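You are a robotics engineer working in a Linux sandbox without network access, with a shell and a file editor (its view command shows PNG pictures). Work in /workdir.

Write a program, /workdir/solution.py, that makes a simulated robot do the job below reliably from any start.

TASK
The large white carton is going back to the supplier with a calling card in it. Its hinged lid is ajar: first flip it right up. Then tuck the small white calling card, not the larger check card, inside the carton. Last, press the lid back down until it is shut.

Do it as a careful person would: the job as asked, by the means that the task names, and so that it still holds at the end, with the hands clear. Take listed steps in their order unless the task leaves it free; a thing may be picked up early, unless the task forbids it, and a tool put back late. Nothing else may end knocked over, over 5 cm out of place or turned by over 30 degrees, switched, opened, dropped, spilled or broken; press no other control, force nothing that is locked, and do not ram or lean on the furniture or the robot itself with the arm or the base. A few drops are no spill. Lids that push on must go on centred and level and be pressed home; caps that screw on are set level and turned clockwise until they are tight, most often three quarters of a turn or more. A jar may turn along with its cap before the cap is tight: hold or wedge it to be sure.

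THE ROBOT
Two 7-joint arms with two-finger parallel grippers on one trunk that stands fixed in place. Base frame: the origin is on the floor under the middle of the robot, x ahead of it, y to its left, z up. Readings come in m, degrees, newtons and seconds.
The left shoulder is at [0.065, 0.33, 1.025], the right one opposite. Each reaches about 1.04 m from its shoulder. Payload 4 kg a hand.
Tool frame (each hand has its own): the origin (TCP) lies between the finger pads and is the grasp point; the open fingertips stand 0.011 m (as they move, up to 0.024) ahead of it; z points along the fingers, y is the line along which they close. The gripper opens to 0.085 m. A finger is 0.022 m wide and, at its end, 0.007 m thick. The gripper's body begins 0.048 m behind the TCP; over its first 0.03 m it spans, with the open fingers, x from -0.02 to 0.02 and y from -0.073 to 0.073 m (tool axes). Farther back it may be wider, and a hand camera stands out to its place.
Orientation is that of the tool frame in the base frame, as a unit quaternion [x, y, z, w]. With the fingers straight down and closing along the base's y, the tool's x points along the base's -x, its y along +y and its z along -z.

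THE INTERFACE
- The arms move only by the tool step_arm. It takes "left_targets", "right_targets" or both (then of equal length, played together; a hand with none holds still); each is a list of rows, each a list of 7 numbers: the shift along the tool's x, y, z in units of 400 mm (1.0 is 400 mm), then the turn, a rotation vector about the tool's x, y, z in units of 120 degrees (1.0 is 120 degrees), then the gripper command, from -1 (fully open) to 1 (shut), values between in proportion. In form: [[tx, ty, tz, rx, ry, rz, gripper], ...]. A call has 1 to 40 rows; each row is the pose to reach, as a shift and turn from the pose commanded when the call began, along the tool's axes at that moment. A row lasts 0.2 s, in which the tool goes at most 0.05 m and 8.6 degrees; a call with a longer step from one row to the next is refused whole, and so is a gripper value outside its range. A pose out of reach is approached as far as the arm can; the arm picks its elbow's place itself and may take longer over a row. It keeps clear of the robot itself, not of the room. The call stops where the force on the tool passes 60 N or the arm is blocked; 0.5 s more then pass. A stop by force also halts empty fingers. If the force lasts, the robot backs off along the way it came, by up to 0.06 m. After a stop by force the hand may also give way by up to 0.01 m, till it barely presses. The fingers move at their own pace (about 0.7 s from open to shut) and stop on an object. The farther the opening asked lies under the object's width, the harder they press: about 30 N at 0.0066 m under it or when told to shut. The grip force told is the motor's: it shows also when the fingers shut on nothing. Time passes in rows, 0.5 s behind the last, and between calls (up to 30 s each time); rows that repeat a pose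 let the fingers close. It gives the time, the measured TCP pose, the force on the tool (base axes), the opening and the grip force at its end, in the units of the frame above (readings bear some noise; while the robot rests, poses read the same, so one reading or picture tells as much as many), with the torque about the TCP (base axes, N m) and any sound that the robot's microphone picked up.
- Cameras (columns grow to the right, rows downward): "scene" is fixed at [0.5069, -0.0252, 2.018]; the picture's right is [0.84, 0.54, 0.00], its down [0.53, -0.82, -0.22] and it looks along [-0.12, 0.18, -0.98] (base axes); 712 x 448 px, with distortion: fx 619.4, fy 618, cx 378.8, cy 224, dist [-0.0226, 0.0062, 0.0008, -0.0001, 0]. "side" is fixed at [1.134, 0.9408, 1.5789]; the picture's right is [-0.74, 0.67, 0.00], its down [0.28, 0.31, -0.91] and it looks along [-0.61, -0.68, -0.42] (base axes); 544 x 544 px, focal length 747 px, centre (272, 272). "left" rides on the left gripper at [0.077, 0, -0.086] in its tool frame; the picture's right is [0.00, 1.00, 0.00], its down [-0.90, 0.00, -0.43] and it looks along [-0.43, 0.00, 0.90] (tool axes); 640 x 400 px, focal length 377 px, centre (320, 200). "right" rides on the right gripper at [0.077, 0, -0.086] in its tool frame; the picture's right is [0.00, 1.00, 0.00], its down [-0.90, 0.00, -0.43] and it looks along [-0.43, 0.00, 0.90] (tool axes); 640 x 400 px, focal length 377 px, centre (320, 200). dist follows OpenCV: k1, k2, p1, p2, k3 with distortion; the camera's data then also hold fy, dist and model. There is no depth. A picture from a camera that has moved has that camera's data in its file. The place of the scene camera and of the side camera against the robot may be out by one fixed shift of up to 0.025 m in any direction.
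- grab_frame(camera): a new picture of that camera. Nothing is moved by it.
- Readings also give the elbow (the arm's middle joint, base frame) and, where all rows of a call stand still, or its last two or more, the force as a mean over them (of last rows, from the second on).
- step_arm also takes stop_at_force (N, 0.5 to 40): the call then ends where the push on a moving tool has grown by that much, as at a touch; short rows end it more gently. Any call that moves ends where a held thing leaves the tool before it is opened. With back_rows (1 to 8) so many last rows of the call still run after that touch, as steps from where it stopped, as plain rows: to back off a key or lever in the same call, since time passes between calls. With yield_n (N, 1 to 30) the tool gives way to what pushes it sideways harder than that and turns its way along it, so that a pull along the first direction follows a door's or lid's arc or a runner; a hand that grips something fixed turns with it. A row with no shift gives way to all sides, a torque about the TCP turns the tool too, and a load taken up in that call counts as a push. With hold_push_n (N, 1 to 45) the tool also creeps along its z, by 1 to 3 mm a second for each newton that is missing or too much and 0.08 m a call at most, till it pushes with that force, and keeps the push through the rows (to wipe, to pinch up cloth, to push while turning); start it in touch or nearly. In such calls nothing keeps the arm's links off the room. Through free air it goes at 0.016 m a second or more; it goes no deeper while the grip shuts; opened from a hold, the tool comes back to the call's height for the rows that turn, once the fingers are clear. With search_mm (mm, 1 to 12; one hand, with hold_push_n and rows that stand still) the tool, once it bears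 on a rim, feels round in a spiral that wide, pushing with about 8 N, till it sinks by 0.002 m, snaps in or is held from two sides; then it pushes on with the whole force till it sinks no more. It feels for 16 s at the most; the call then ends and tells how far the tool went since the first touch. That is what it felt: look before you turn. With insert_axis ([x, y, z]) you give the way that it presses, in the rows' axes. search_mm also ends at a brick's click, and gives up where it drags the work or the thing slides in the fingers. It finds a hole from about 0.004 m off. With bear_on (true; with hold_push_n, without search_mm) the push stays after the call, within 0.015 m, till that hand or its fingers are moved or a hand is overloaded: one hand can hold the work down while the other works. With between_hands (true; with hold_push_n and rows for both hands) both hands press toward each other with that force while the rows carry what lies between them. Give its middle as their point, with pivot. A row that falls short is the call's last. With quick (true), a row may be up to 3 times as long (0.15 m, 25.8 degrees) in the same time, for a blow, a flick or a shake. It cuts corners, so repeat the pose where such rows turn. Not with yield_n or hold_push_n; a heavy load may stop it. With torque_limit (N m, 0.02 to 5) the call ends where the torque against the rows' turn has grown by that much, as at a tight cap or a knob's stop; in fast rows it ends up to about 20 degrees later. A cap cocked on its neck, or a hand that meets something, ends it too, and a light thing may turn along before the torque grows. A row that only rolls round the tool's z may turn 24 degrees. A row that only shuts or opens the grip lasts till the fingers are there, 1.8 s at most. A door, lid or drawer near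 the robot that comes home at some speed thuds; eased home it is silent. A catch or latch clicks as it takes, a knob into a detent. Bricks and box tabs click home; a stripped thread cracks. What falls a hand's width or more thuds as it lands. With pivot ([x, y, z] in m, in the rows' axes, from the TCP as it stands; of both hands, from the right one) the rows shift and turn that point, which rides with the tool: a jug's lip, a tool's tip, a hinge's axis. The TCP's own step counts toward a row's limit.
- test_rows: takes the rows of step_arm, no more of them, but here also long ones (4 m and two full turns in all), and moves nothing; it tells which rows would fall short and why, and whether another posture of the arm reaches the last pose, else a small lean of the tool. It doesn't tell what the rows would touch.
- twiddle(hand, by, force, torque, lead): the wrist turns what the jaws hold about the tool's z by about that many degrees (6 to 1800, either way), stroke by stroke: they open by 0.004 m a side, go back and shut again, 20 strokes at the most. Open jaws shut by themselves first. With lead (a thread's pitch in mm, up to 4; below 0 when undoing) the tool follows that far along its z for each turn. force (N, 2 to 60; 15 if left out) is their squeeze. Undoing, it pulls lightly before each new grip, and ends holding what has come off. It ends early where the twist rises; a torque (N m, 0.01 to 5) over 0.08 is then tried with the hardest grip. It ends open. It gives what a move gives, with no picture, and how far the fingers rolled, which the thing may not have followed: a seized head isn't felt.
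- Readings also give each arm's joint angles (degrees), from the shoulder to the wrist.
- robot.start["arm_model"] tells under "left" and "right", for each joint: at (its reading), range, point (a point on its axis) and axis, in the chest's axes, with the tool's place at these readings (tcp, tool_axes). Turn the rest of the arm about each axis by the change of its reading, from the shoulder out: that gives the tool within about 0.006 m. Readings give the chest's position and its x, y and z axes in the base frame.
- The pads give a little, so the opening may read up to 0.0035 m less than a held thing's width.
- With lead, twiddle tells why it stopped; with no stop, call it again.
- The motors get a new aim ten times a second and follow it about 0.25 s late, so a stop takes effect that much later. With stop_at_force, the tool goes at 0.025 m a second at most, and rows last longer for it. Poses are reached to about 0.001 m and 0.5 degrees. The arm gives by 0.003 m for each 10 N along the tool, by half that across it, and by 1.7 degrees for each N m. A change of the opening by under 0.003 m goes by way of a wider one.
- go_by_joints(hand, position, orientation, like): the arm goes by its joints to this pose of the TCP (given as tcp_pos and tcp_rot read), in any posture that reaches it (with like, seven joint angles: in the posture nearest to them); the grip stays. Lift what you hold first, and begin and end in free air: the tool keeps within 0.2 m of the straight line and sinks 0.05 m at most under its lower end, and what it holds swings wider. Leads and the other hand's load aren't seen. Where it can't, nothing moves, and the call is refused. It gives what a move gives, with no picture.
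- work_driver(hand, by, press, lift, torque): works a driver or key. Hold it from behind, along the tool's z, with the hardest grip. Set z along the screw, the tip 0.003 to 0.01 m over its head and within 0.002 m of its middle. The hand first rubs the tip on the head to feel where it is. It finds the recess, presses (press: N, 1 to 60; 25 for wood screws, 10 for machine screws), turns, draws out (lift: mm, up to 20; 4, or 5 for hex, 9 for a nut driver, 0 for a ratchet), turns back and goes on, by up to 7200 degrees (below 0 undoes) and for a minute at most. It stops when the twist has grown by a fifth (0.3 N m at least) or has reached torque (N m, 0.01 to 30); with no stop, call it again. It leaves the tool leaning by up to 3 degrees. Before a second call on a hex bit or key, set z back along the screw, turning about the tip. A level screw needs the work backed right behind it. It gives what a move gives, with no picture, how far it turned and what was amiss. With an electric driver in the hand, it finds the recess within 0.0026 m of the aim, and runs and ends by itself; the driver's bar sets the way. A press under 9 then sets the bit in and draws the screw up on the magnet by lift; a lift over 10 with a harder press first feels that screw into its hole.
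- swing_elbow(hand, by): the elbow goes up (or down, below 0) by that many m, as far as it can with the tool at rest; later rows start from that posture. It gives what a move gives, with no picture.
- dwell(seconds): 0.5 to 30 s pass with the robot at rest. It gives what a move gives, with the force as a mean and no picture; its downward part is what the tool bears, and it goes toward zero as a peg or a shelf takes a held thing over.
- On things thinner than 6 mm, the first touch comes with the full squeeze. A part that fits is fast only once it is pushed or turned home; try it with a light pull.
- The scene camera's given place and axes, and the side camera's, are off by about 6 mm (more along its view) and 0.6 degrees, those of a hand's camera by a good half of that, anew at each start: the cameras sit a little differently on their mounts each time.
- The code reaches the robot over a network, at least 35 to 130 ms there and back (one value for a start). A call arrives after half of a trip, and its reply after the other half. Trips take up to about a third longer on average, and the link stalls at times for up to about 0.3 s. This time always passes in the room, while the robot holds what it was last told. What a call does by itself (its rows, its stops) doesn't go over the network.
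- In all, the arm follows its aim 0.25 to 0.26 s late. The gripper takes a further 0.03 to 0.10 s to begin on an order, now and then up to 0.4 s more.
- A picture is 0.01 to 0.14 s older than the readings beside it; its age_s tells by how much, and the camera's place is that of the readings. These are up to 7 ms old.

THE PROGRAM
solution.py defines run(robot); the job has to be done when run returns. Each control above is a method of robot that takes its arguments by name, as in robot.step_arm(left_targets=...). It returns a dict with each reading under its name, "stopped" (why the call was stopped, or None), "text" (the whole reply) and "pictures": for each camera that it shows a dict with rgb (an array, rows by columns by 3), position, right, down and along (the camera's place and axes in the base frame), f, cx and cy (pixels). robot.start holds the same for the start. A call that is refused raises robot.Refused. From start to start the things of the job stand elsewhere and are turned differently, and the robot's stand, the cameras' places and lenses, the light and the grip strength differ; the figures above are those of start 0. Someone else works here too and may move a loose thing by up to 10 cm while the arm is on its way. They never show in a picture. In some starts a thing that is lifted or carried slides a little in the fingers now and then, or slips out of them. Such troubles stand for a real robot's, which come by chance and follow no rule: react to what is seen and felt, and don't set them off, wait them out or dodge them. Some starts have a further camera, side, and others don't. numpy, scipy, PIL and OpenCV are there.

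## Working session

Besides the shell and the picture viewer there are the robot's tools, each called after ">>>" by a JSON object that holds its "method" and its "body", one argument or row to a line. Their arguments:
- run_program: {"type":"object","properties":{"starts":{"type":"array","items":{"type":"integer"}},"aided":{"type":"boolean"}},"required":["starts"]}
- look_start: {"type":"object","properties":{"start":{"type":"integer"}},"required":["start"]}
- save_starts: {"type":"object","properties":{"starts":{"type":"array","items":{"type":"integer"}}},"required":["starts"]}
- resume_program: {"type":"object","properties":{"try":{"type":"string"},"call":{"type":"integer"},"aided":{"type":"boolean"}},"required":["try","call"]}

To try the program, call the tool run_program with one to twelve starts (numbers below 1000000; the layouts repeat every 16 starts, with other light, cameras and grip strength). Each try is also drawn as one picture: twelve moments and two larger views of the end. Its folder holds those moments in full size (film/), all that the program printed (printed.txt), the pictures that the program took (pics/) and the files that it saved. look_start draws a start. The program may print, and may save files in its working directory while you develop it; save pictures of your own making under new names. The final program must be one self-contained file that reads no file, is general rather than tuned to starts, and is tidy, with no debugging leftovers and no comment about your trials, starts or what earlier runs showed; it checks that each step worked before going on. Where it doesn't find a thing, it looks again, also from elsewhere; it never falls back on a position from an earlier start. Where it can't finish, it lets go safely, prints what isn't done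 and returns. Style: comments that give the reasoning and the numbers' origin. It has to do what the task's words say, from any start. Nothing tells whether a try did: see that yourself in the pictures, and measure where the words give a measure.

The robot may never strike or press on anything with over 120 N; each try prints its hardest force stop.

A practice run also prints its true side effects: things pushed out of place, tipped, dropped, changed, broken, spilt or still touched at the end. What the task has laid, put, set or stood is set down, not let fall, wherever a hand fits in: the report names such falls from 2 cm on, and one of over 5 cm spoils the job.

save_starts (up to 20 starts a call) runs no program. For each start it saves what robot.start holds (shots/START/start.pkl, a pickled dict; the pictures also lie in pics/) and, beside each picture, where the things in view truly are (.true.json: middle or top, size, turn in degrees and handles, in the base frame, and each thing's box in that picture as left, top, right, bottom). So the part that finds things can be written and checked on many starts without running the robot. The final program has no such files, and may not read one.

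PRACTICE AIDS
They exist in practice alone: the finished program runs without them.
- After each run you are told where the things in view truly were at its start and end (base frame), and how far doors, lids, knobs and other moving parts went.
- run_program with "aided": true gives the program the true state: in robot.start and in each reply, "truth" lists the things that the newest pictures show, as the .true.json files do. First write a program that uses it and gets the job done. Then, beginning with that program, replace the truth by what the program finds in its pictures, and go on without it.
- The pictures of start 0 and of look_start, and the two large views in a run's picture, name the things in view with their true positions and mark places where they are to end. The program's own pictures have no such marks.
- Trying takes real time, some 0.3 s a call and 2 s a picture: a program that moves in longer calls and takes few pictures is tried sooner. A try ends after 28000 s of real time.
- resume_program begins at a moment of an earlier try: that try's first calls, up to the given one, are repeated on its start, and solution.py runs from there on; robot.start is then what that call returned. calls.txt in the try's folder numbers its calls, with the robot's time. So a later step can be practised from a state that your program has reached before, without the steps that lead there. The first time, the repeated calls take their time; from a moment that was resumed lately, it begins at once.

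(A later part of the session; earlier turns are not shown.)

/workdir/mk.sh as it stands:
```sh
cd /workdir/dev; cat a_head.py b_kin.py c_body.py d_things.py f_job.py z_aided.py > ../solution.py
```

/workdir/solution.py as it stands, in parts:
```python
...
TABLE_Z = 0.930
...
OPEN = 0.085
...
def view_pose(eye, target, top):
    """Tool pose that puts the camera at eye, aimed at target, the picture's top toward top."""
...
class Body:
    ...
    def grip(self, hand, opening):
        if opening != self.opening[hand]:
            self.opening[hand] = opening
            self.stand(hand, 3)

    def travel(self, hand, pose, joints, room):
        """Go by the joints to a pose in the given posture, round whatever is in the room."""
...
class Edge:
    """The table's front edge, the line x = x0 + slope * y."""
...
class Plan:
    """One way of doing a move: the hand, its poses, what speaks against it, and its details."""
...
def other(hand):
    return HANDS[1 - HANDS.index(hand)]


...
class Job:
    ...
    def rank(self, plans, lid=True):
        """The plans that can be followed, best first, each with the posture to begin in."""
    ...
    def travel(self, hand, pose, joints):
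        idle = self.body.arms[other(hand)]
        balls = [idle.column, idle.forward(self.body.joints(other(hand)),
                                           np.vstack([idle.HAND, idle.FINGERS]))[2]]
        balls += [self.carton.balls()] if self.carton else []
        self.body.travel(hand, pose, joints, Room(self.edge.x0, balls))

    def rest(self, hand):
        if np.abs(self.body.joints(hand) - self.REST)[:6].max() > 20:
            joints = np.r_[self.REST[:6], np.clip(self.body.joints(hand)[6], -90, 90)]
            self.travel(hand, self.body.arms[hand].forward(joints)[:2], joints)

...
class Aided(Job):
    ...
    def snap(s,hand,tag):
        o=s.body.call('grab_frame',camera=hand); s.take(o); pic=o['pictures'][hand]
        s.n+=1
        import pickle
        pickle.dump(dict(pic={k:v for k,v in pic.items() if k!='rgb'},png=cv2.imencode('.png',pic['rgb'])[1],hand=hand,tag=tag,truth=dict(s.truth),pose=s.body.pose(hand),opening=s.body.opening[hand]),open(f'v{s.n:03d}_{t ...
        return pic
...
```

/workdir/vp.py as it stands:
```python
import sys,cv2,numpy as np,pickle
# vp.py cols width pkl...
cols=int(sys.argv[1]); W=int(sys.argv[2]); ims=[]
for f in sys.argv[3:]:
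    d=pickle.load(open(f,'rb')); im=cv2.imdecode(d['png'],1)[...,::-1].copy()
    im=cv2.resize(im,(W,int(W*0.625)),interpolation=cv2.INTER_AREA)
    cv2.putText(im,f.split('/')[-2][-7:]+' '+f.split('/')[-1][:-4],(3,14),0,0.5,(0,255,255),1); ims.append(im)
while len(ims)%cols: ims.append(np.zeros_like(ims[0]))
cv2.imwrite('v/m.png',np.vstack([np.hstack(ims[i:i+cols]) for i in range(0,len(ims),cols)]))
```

View /workdir/v/z.png

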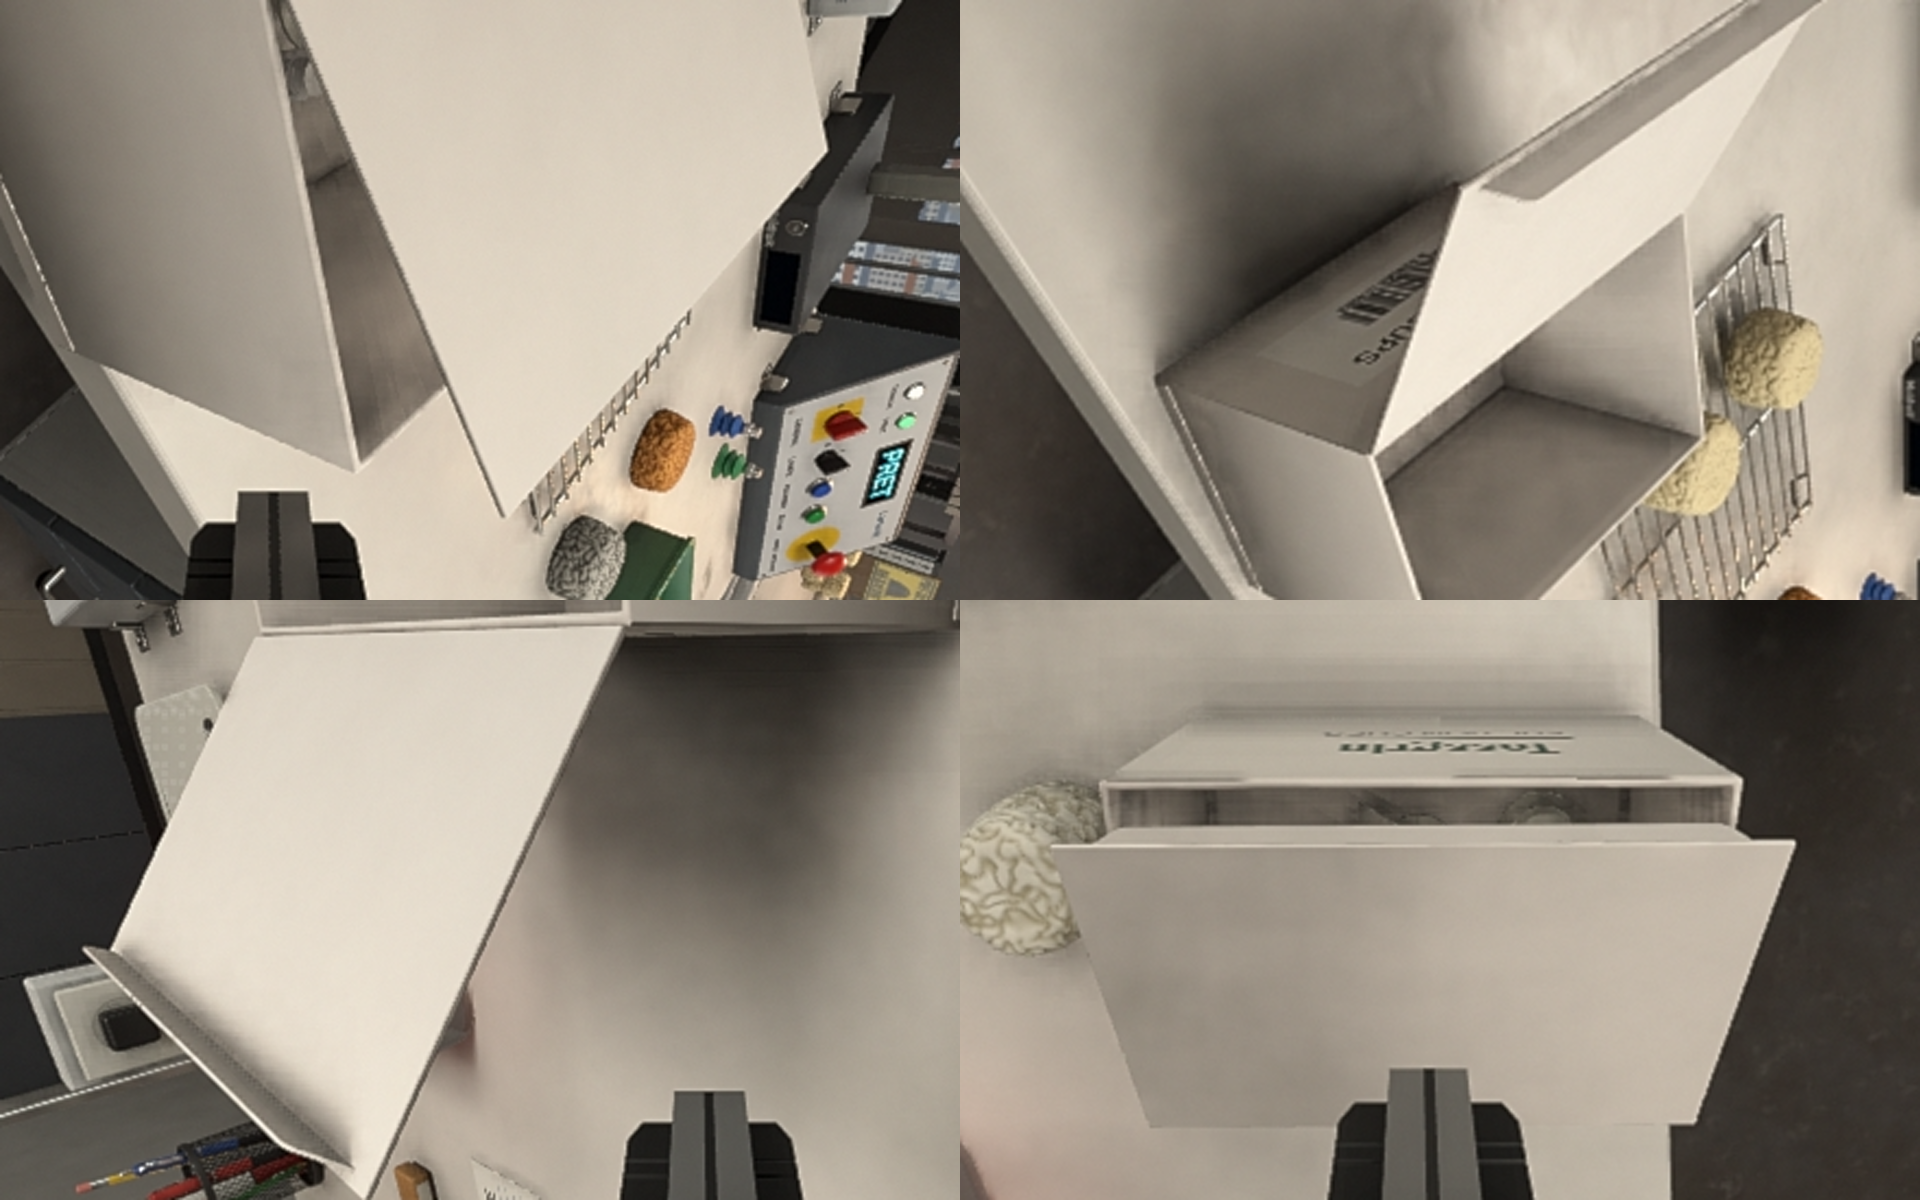

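```bash
cd /workdir && cat > dev/z_survey.py <<'E'

def run(robot):
    s=Aided(robot); s.edge=Edge(0.40,0); e=None
    def go(hand,eye,target):
        pose=view_pose(np.array(eye),np.r_[target,TABLE_Z],np.array([1.,0,0]))
        p=s.rank([Plan(hand,[pose,pose],0)])[0]; s.travel(hand,pose,p.joints)
    for hand,k in (('left',1),('right',-1)):
        s.rest(other(hand))
        go(hand,[0.55,0.36*k,1.42],[0.57,0.20*k]); s.body.grip(hand,0.0); pic=s.snap(hand,'survey')
        if e is None:
            X,Y=np.meshgrid(np.arange(0.35,0.56,0.001),np.arange(-0.3,0.3,0.01)+0.2*k,indexing='ij')
            d=np.stack([X,Y,0*X+TABLE_Z],-1)-pic['position']; z=d@pic['along']
            g=cv2.remap(pic['rgb'][...,1],np.float32(320+pic['f']*(d@pic['right'])/z),np.float32(200+pic['f']*(d@pic['down'])/z),1,borderMode=cv2.BORDER_REPLICATE).astype(float)
            e=0.354+0.001*np.median(g[8:]-g[:-8],1).argmax()
        go(hand,[e+0.17,0.04*k,1.38],[e+0.13,0.10*k]); s.snap(hand,'survey')
        go(hand,[e+0.13,0.26*k,1.34],[e+0.27,0.26*k]); s.snap(hand,'calshut'); s.body.grip(hand,OPEN); s.snap(hand,'calopen')
        print(e,s.body.reading[hand+'_grip_width'])
E
sh mk.sh; cat dev/z_survey.py >> solution.py
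```

```text
(no output)
```

>>> {"method": "run_program", "body": {
  "starts": [1,3,6,14],
  "aided": true
}}

```text
start 1: the program crashed; ended at 16 s after 6 calls; force stops 0; side effects: none; picture: runs/016_start1/film.png
truly, at the start (base frame, m): large white carton lid middle [0.601, 0.162, 1.059], turned to 19.1 degrees (shut 0.0, open 150.0); calling card middle [0.688, -0.189, 0.93], turned 160.0 degrees; large white carton middle [0.601, 0.163, 0.985], turned -153.0 degrees; suction cup middle [0.601, 0.163, 0.953], turned 163.0 degrees; suction cup middle [0.637, 0.191, 0.953], turned 163.0 degrees
truly, at the end (base frame, m): large white carton lid middle [0.601, 0.162, 1.059], turned to 19.1 degrees (shut 0.0, open 150.0); calling card middle [0.688, -0.189, 0.93], turned 160.0 degrees; large white carton top [0.601, 0.163, 0.934], turned -153.0 degrees; large white carton middle [0.601, 0.163, 0.985], turned -153.0 degrees; suction cup middle [0.637, 0.191, 0.953], turned 163.0 degrees; suction cup middle [0.601, 0.163, 0.953], turned 163.0 degrees; suction cup middle [0.565, 0.135, 0.953], turned 163.0 degrees
truly, parts that move: large white carton lid turns from 0 (shut) to 150 (open) degrees: 19.1 at the start, 19.1 to 19.1 on the way, 19.1 at the end
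Traceback (most recent call last):
  File "solution.py", line 885, in run
    go(hand,[e+0.17,0.04*k,1.38],[e+0.13,0.10*k]); s.snap(hand,'survey')
    ~~^^^^^^^^^^^^^^^^^^^^^^^^^^^^^^^^^^^^^^^^^^^
  File "solution.py", line 876, in go
    p=s.rank([Plan(hand,[pose,pose],0)])[0]; s.travel(hand,pose,p.joints)
      ~~~~~~~~~~~~~~~~~~~~~~~~~~~~~~~~~~^^^
IndexError: list index out of range

start 3: the program crashed; ended at 16 s after 6 calls; force stops 0; side effects: none; picture: runs/016_start3/film.png
truly, at the start (base frame, m): large white carton lid middle [0.507, 0.175, 1.059], turned to 19.1 degrees (shut 0.0, open 150.0); calling card middle [0.48, -0.129, 0.93], turned 19.0 degrees; suction cup middle [0.462, 0.167, 0.953], turned -45.0 degrees; large white carton middle [0.507, 0.174, 0.985], turned -1.0 degrees; suction cup middle [0.507, 0.174, 0.953], turned -45.0 degrees; suction cup middle [0.552, 0.181, 0.953], turned -45.0 degrees; ash grey dummy cheese middle [0.68, -0.135, 0.947], turned -90.0 degrees
truly, at the end (base frame, m): large white carton lid middle [0.507, 0.175, 1.059], turned to 19.1 degrees (shut 0.0, open 150.0); calling card middle [0.48, -0.129, 0.93], turned 19.0 degrees; large white carton middle [0.507, 0.174, 0.985], turned -1.0 degrees; tall white dummy cheese middle [0.67, 0.29, 0.959], turned -90.0 degrees; suction cup middle [0.507, 0.174, 0.953], turned -45.0 degrees; suction cup middle [0.462, 0.167, 0.953], turned -45.0 degrees; round dummy cheese middle [0.695, 0.14, 0.963], turned -90.0 degrees; lid middle [0.795, 0.47, 0.989], turned -90.0 degrees
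truly, parts that move: large white carton lid turns from 0 (shut) to 150 (open) degrees: 19.1 at the start, 19.1 to 19.1 on the way, 19.1 at the end
Traceback (most recent call last):
  File "solution.py", line 885, in run
    go(hand,[e+0.17,0.04*k,1.38],[e+0.13,0.10*k]); s.snap(hand,'survey')
    ~~^^^^^^^^^^^^^^^^^^^^^^^^^^^^^^^^^^^^^^^^^^^
  File "solution.py", line 876, in go
    p=s.rank([Plan(hand,[pose,pose],0)])[0]; s.travel(hand,pose,p.joints)
      ~~~~~~~~~~~~~~~~~~~~~~~~~~~~~~~~~~^^^
IndexError: list index out of range

start 6: the program crashed; ended at 17 s after 7 calls; force stops 0; side effects: none; picture: runs/016_start6/film.png
truly, at the start (base frame, m): large white carton lid middle [0.534, 0.233, 1.059], turned to 19.1 degrees (shut 0.0, open 150.0); calling card middle [0.587, -0.291, 0.93], turned 167.0 degrees; large white carton top [0.534, 0.232, 0.934], turned -30.0 degrees; large white carton middle [0.534, 0.232, 0.985], turned -30.0 degrees; suction cup middle [0.534, 0.232, 0.953], turned -74.0 degrees
truly, at the end (base frame, m): large white carton lid middle [0.534, 0.233, 1.059], turned to 19.1 degrees (shut 0.0, open 150.0); calling card middle [0.587, -0.291, 0.93], turned 167.0 degrees; large white carton middle [0.534, 0.232, 0.985], turned -30.0 degrees; tall white dummy cheese middle [0.702, 0.29, 0.959], turned -90.0 degrees; lid middle [0.795, 0.47, 0.989], turned -90.0 degrees; round dummy cheese middle [0.727, 0.14, 0.963], turned -90.0 degrees
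truly, parts that move: large white carton lid turns from 0 (shut) to 150 (open) degrees: 19.1 at the start, 19.1 to 19.1 on the way, 19.1 at the end
Traceback (most recent call last):
  File "solution.py", line 885, in run
    go(hand,[e+0.17,0.04*k,1.38],[e+0.13,0.10*k]); s.snap(hand,'survey')
    ~~^^^^^^^^^^^^^^^^^^^^^^^^^^^^^^^^^^^^^^^^^^^
  File "solution.py", line 876, in go
    p=s.rank([Plan(hand,[pose,pose],0)])[0]; s.travel(hand,pose,p.joints)
      ~~~~~~~~~~~~~~~~~~~~~~~~~~~~~~~~~~^^^
IndexError: list index out of range

start 14: the program ran to its end; ended at 56 s after 28 calls; force stops 0; side effects: none; picture: runs/016_start14/film.png
truly, at the start (base frame, m): large white carton lid middle [0.477, 0.361, 1.059], turned to 19.1 degrees (shut 0.0, open 150.0); calling card middle [0.492, -0.146, 0.93], turned -176.0 degrees; large white carton top [0.477, 0.36, 0.934], turned -8.0 degrees; suction cup middle [0.431, 0.359, 0.953], turned -52.0 degrees; pass tray middle [0.664, -0.26, 0.955], turned -90.0 degrees; large white carton middle [0.477, 0.36, 0.985], turned -8.0 degrees; undersized dummy cheese middle [0.664, -0.46, 0.947], turned -90.0 degrees; round dummy cheese middle [0.674, -0.215, 0.954], turned -90.0 degrees; suction cup middle [0.477, 0.36, 0.953], turned -52.0 degrees; reject tray middle [0.664, -0.5, 0.955], turned -90.0 degrees; top right drawer middle [0.579, -0.345, 0.798], slid to 0.0 (shut 0.0, open 0.38); suction cup middle [0.523, 0.361, 0.953], turned -52.0 degrees; ash grey dummy cheese middle [0.634, -0.085, 0.947], turned -90.0 degrees
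truly, at the end (base frame, m): large white carton lid middle [0.477, 0.361, 1.059], turned to 19.1 degrees (shut 0.0, open 150.0); calling card middle [0.492, -0.146, 0.93], turned -176.0 degrees; large white carton top [0.477, 0.36, 0.934], turned -8.0 degrees; round dummy cheese middle [0.674, -0.215, 0.954], turned -90.0 degrees; suction cup middle [0.431, 0.359, 0.953], turned -52.0 degrees; pass tray middle [0.664, -0.26, 0.955], turned -90.0 degrees; large white carton middle [0.477, 0.36, 0.985], turned -8.0 degrees; suction cup middle [0.477, 0.36, 0.953], turned -52.0 degrees; ash grey dummy cheese middle [0.634, -0.085, 0.947], turned -90.0 degrees; suction cup middle [0.523, 0.361, 0.953], turned -52.0 degrees; undersized dummy cheese middle [0.664, -0.46, 0.947], turned -90.0 degrees; reject tray middle [0.664, -0.5, 0.955], turned -90.0 degrees; flat orange dummy cheese middle [0.764, -0.1, 0.944], turned -90.0 degrees; tall white dummy cheese middle [0.624, 0.34, 0.959], turned -90.0 degrees
truly, parts that move: large white carton lid turns from 0 (shut) to 150 (open) degrees: 19.1 at the start, 19.1 to 19.1 on the way, 19.1 at the end; top right drawer slides from 0 (shut) to 380 (open) mm: 0 at the start, 0 to 0 on the way, 0 at the end
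0.414 0.0849
0.414 0.0855
```

```bash
cd /workdir && sh mk.sh && cat > off.py <<'E'
import pickle,numpy as np,math,sys
import solution as S
from solution import *
np.set_printoptions(precision=3, suppress=True, linewidth=170)
class Fake:
    def __init__(s,n): s.start=pickle.load(open(f'shots/{n}/start.pkl','rb'))
E
python - <<'E'
from off import *
j=Job(Fake(1)); j.edge=Edge(0.4,0)
def c(eye,t,hand='left'):
    pose=view_pose(np.array(eye),np.r_[t,TABLE_Z],np.array([1.,0,0]))
    r=j.rank([Plan(hand,[pose,pose],0)]); return round(r[0].comfort) if r else None
for e in (0.4,0.5,0.55):
  print('edge',e)
  for z in (1.30,1.34,1.38,1.42):
    print(z,[c([e+dx,y,z],[e+tx,ty]) for dx,y,tx,ty in((0.03,0.36,0.12,0.2),(0.03,0.05,0.12,0.12),(0.08,0.05,0.13,0.12),(0.12,0.05,0.13,0.12),(0.13,0.26,0.27,0.26),(0.1,0.26,0.27,0.26))])
E
```

```text
edge 0.4
1.3 [54, 40, 41, 36, 61, 51]
1.34 [56, 40, 38, 29, 67, 64]
1.38 [48, 35, 27, 22, 59, 61]
1.42 [40, 28, 21, 13, 50, 53]
edge 0.5
1.3 [65, 47, 43, 34, 79, 69]
1.34 [57, 43, 38, 26, 70, 76]
1.38 [49, 38, 28, 14, 60, 66]
1.42 [41, 29, 18, None, 50, 56]
edge 0.55
1.3 [59, 51, 42, 27, 70, 79]
1.34 [52, 43, 35, 13, 62, 71]
1.38 [45, 37, 22, None, 52, 61]
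1.42 [40, 27, None, None, 40, 51]
```

```bash
cd /workdir && sed -i 's/\[e+0.17,0.04\*k,1.38\]/[e+0.06,0.04*k,1.38]/' dev/z_survey.py && sh mk.sh; cat dev/z_survey.py >> solution.py
```

```text
(no output)
```

>>> {"method": "run_program", "body": {
  "starts": [1,3,6,15,16,18,20,21],
  "aided": true
}}

```text
start 1: the program ran to its end; ended at 49 s after 26 calls; force stops 0; side effects: none; picture: runs/017_start1/film.png
truly, at the start (base frame, m): large white carton lid middle [0.601, 0.162, 1.059], turned to 19.1 degrees (shut 0.0, open 150.0); calling card middle [0.688, -0.189, 0.93], turned 160.0 degrees; large white carton middle [0.601, 0.163, 0.985], turned -153.0 degrees; suction cup middle [0.601, 0.163, 0.953], turned 163.0 degrees; suction cup middle [0.637, 0.191, 0.953], turned 163.0 degrees
truly, at the end (base frame, m): large white carton lid middle [0.601, 0.162, 1.059], turned to 19.1 degrees (shut 0.0, open 150.0); calling card middle [0.688, -0.189, 0.93], turned 160.0 degrees; ash grey dummy cheese middle [0.869, -0.185, 0.947], turned -90.0 degrees; round dummy cheese middle [0.909, -0.315, 0.954], turned -90.0 degrees; pass tray middle [0.899, -0.36, 0.955], turned -90.0 degrees
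truly, parts that move: large white carton lid turns from 0 (shut) to 150 (open) degrees: 19.1 at the start, 19.1 to 19.1 on the way, 19.1 at the end
0.499 0.0849
0.499 0.0851

start 3: the program ran to its end; ended at 49 s after 25 calls; force stops 0; side effects: none; picture: runs/017_start3/film.png
truly, at the start (base frame, m): large white carton lid middle [0.507, 0.175, 1.059], turned to 19.1 degrees (shut 0.0, open 150.0); calling card middle [0.48, -0.129, 0.93], turned 19.0 degrees; suction cup middle [0.462, 0.167, 0.953], turned -45.0 degrees; large white carton middle [0.507, 0.174, 0.985], turned -1.0 degrees; suction cup middle [0.507, 0.174, 0.953], turned -45.0 degrees; suction cup middle [0.552, 0.181, 0.953], turned -45.0 degrees; ash grey dummy cheese middle [0.68, -0.135, 0.947], turned -90.0 degrees
truly, at the end (base frame, m): large white carton lid middle [0.507, 0.175, 1.059], turned to 19.1 degrees (shut 0.0, open 150.0); calling card middle [0.48, -0.129, 0.93], turned 19.0 degrees; round dummy cheese middle [0.72, -0.265, 0.954], turned -90.0 degrees; pass tray middle [0.71, -0.31, 0.955], turned -90.0 degrees; ash grey dummy cheese middle [0.68, -0.135, 0.947], turned -90.0 degrees; flat orange dummy cheese middle [0.81, -0.15, 0.944], turned -90.0 degrees; undersized dummy cheese middle [0.71, -0.51, 0.947], turned -90.0 degrees; suction cup middle [0.462, 0.167, 0.953], turned -45.0 degrees; large white carton middle [0.507, 0.174, 0.985], turned -1.0 degrees; reject tray middle [0.71, -0.55, 0.955], turned -90.0 degrees; suction cup middle [0.507, 0.174, 0.953], turned -45.0 degrees
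truly, parts that move: large white carton lid turns from 0 (shut) to 150 (open) degrees: 19.1 at the start, 19.1 to 19.1 on the way, 19.1 at the end
0.45099999999999996 0.0852
0.45099999999999996 0.085

start 6: the program ran to its end; ended at 48 s after 26 calls; force stops 0; side effects: none; picture: runs/017_start6/film.png
truly, at the start (base frame, m): large white carton lid middle [0.534, 0.233, 1.059], turned to 19.1 degrees (shut 0.0, open 150.0); calling card middle [0.587, -0.291, 0.93], turned 167.0 degrees; large white carton top [0.534, 0.232, 0.934], turned -30.0 degrees; large white carton middle [0.534, 0.232, 0.985], turned -30.0 degrees; suction cup middle [0.534, 0.232, 0.953], turned -74.0 degrees
truly, at the end (base frame, m): large white carton lid middle [0.534, 0.233, 1.059], turned to 19.1 degrees (shut 0.0, open 150.0); calling card middle [0.587, -0.291, 0.93], turned 167.0 degrees; round dummy cheese middle [0.752, -0.265, 0.954], turned -90.0 degrees; pass tray middle [0.742, -0.31, 0.955], turned -90.0 degrees; ash grey dummy cheese middle [0.712, -0.135, 0.947], turned -90.0 degrees; flat orange dummy cheese middle [0.842, -0.15, 0.944], turned -90.0 degrees; large white carton middle [0.534, 0.232, 0.985], turned -30.0 degrees; undersized dummy cheese middle [0.742, -0.51, 0.947], turned -90.0 degrees; reject tray middle [0.742, -0.55, 0.955], turned -90.0 degrees
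truly, parts that move: large white carton lid turns from 0 (shut) to 150 (open) degrees: 19.1 at the start, 19.1 to 19.1 on the way, 19.1 at the end
0.45299999999999996 0.0853
0.45299999999999996 0.0853

start 15: the program ran to its end; ended at 48 s after 25 calls; force stops 0; side effects: none; picture: runs/017_start15/film.png
truly, at the start (base frame, m): large white carton lid middle [0.576, 0.136, 1.059], turned to 19.1 degrees (shut 0.0, open 150.0); calling card middle [0.604, -0.112, 0.93], turned -111.0 degrees; large white carton middle [0.575, 0.136, 0.985], turned -56.0 degrees; suction cup middle [0.575, 0.136, 0.953], turned -100.0 degrees; suction cup middle [0.607, 0.103, 0.953], turned -100.0 degrees
truly, at the end (base frame, m): large white carton lid middle [0.576, 0.136, 1.059], turned to 19.1 degrees (shut 0.0, open 150.0); calling card middle [0.604, -0.112, 0.93], turned -111.0 degrees; ash grey dummy cheese middle [0.82, -0.233, 0.947], turned -90.0 degrees; round dummy cheese middle [0.86, -0.364, 0.954], turned -90.0 degrees; pass tray middle [0.85, -0.409, 0.955], turned -90.0 degrees; flat orange dummy cheese middle [0.95, -0.248, 0.944], turned -90.0 degrees; wire rack middle [0.885, -0.028, 0.936], turned -89.0 degrees; round dummy cheese middle [0.835, 0.042, 0.963], turned -90.0 degrees
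truly, parts that move: large white carton lid turns from 0 (shut) to 150 (open) degrees: 19.1 at the start, 19.1 to 19.1 on the way, 19.1 at the end
0.506 0.0852
0.506 0.085

start 16: the program ran to its end; ended at 51 s after 26 calls; force stops 0; side effects: none; picture: runs/017_start16/film.png
truly, at the start (base frame, m): large white carton lid middle [0.508, 0.348, 1.059], turned to 19.1 degrees (shut 0.0, open 150.0); calling card middle [0.5, -0.021, 0.93], turned 156.0 degrees; large white carton middle [0.507, 0.349, 0.985], turned -136.0 degrees; pass tray middle [0.694, -0.26, 0.955], turned -90.0 degrees; suction cup middle [0.48, 0.312, 0.953], turned 180.0 degrees; top right drawer middle [0.579, -0.345, 0.798], slid to 0.0 (shut 0.0, open 0.38); undersized dummy cheese middle [0.694, -0.46, 0.947], turned -90.0 degrees; round dummy cheese middle [0.704, -0.215, 0.954], turned -90.0 degrees; reject tray middle [0.694, -0.5, 0.955], turned -90.0 degrees; ash grey dummy cheese middle [0.664, -0.085, 0.947], turned -90.0 degrees
truly, at the end (base frame, m): large white carton lid middle [0.508, 0.348, 1.059], turned to 19.1 degrees (shut 0.0, open 150.0); calling card middle [0.5, -0.021, 0.93], turned 156.0 degrees; round dummy cheese middle [0.704, -0.215, 0.954], turned -90.0 degrees; pass tray middle [0.694, -0.26, 0.955], turned -90.0 degrees; large white carton middle [0.507, 0.349, 0.985], turned -136.0 degrees; suction cup middle [0.48, 0.312, 0.953], turned 180.0 degrees; ash grey dummy cheese middle [0.664, -0.085, 0.947], turned -90.0 degrees; undersized dummy cheese middle [0.694, -0.46, 0.947], turned -90.0 degrees; reject tray middle [0.694, -0.5, 0.955], turned -90.0 degrees; flat orange dummy cheese middle [0.794, -0.1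, 0.944], turned -90.0 degrees
truly, parts that move: large white carton lid turns from 0 (shut) to 150 (open) degrees: 19.1 at the start, 19.1 to 19.1 on the way, 19.1 at the end; top right drawer slides from 0 (shut) to 380 (open) mm: 0 at the start, 0 to 0 on the way, 0 at the end
0.39499999999999996 0.0852
0.39499999999999996 0.0851

start 18: the program ran to its end; ended at 52 s after 26 calls; force stops 0; side effects: none; picture: runs/017_start18/film.png
truly, at the start (base frame, m): large white carton lid middle [0.543, 0.338, 1.059], turned to 19.1 degrees (shut 0.0, open 150.0); calling card middle [0.471, -0.056, 0.93], turned 75.0 degrees; large white carton top [0.542, 0.338, 0.934], turned -87.0 degrees; large white carton middle [0.542, 0.338, 0.985], turned -87.0 degrees; suction cup middle [0.532, 0.383, 0.953], turned -131.0 degrees; suction cup middle [0.542, 0.338, 0.953], turned -131.0 degrees; suction cup middle [0.552, 0.293, 0.953], turned -131.0 degrees; pass tray middle [0.744, -0.31, 0.955], turned -90.0 degrees; top right drawer middle [0.629, -0.395, 0.798], slid to 0.0 (shut 0.0, open 0.38); round dummy cheese middle [0.754, -0.265, 0.954], turned -90.0 degrees; ash grey dummy cheese middle [0.714, -0.135, 0.947], turned -90.0 degrees; undersized dummy cheese middle [0.744, -0.51, 0.947], turned -90.0 degrees
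truly, at the end (base frame, m): large white carton lid middle [0.543, 0.338, 1.059], turned to 19.1 degrees (shut 0.0, open 150.0); calling card middle [0.471, -0.056, 0.93], turned 75.0 degrees; large white carton top [0.542, 0.338, 0.934], turned -87.0 degrees; round dummy cheese middle [0.754, -0.265, 0.954], turned -90.0 degrees; pass tray middle [0.744, -0.31, 0.955], turned -90.0 degrees; ash grey dummy cheese middle [0.714, -0.135, 0.947], turned -90.0 degrees; suction cup middle [0.532, 0.383, 0.953], turned -131.0 degrees; large white carton middle [0.542, 0.338, 0.985], turned -87.0 degrees; suction cup middle [0.542, 0.338, 0.953], turned -131.0 degrees; flat orange dummy cheese middle [0.844, -0.15, 0.944], turned -90.0 degrees; suction cup middle [0.552, 0.293, 0.953], turned -131.0 degrees; undersized dummy cheese middle [0.744, -0.51, 0.947], turned -90.0 degrees; reject tray middle [0.744, -0.55, 0.955], turned -90.0 degrees; top right drawer middle [0.629, -0.395, 0.798], slid to 0.0 (shut 0.0, open 0.38)
truly, parts that move: large white carton lid turns from 0 (shut) to 150 (open) degrees: 19.1 at the start, 19.1 to 19.1 on the way, 19.1 at the end; top right drawer slides from 0 (shut) to 380 (open) mm: 0 at the start, 0 to 0 on the way, 0 at the end
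0.44399999999999995 0.0852
0.44399999999999995 0.0847

start 20: the program ran to its end; ended at 51 s after 26 calls; force stops 0; side effects: none; picture: runs/017_start20/film.png
truly, at the start (base frame, m): large white carton lid middle [0.6, 0.107, 1.059], turned to 19.1 degrees (shut 0.0, open 150.0); calling card middle [0.506, -0.137, 0.93], turned -62.0 degrees; large white carton middle [0.599, 0.108, 0.985], turned -120.0 degrees
truly, at the end (base frame, m): large white carton lid middle [0.6, 0.107, 1.059], turned to 19.1 degrees (shut 0.0, open 150.0); calling card middle [0.506, -0.137, 0.93], turned -62.0 degrees; round dummy cheese middle [0.849, -0.265, 0.954], turned -90.0 degrees; ash grey dummy cheese middle [0.809, -0.135, 0.947], turned -90.0 degrees; pass tray middle [0.839, -0.31, 0.955], turned -90.0 degrees; large white carton middle [0.599, 0.108, 0.985], turned -120.0 degrees; top right drawer middle [0.629, -0.395, 0.798], slid to 0.0 (shut 0.0, open 0.38)
truly, parts that move: large white carton lid turns from 0 (shut) to 150 (open) degrees: 19.1 at the start, 19.1 to 19.1 on the way, 19.1 at the end; top right drawer slides from 0 (shut) to 380 (open) mm: 0 at the start, 0 to 0 on the way, 0 at the end
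0.44799999999999995 0.0853
0.44799999999999995 0.085

start 21: the program ran to its end; ended at 53 s after 26 calls; force stops 0; side effects: none; picture: runs/017_start21/film.png
truly, at the start (base frame, m): large white carton lid middle [0.498, 0.07, 1.059], turned to 19.1 degrees (shut 0.0, open 150.0); calling card middle [0.561, -0.306, 0.93], turned 63.0 degrees; large white carton middle [0.497, 0.07, 0.985], turned -84.0 degrees; suction cup middle [0.497, 0.07, 0.953], turned -128.0 degrees; suction cup middle [0.51, 0.026, 0.953], turned -128.0 degrees; tall white dummy cheese middle [0.651, 0.24, 0.959], turned -90.0 degrees
truly, at the end (base frame, m): large white carton lid middle [0.498, 0.07, 1.059], turned to 19.1 degrees (shut 0.0, open 150.0); calling card middle [0.561, -0.306, 0.93], turned 63.0 degrees; ash grey dummy cheese middle [0.661, -0.185, 0.947], turned -90.0 degrees; round dummy cheese middle [0.701, -0.315, 0.954], turned -90.0 degrees; pass tray middle [0.691, -0.36, 0.955], turned -90.0 degrees; flat orange dummy cheese middle [0.791, -0.2, 0.944], turned -90.0 degrees; large white carton middle [0.497, 0.07, 0.985], turned -84.0 degrees; undersized dummy cheese middle [0.691, -0.56, 0.947], turned -90.0 degrees; wire rack middle [0.726, 0.02, 0.936], turned -89.0 degrees
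truly, parts that move: large white carton lid turns from 0 (shut) to 150 (open) degrees: 19.1 at the start, 19.1 to 19.1 on the way, 19.1 at the end
0.40299999999999997 0.0854
0.40299999999999997 0.0853
```

```bash
cd /workdir && python vp.py 6 320 $(for s in 1 3 6 15 16 21; do ls runs/017_start$s/v00[124568]*.pkl; done)
```

```text
(no output)
```

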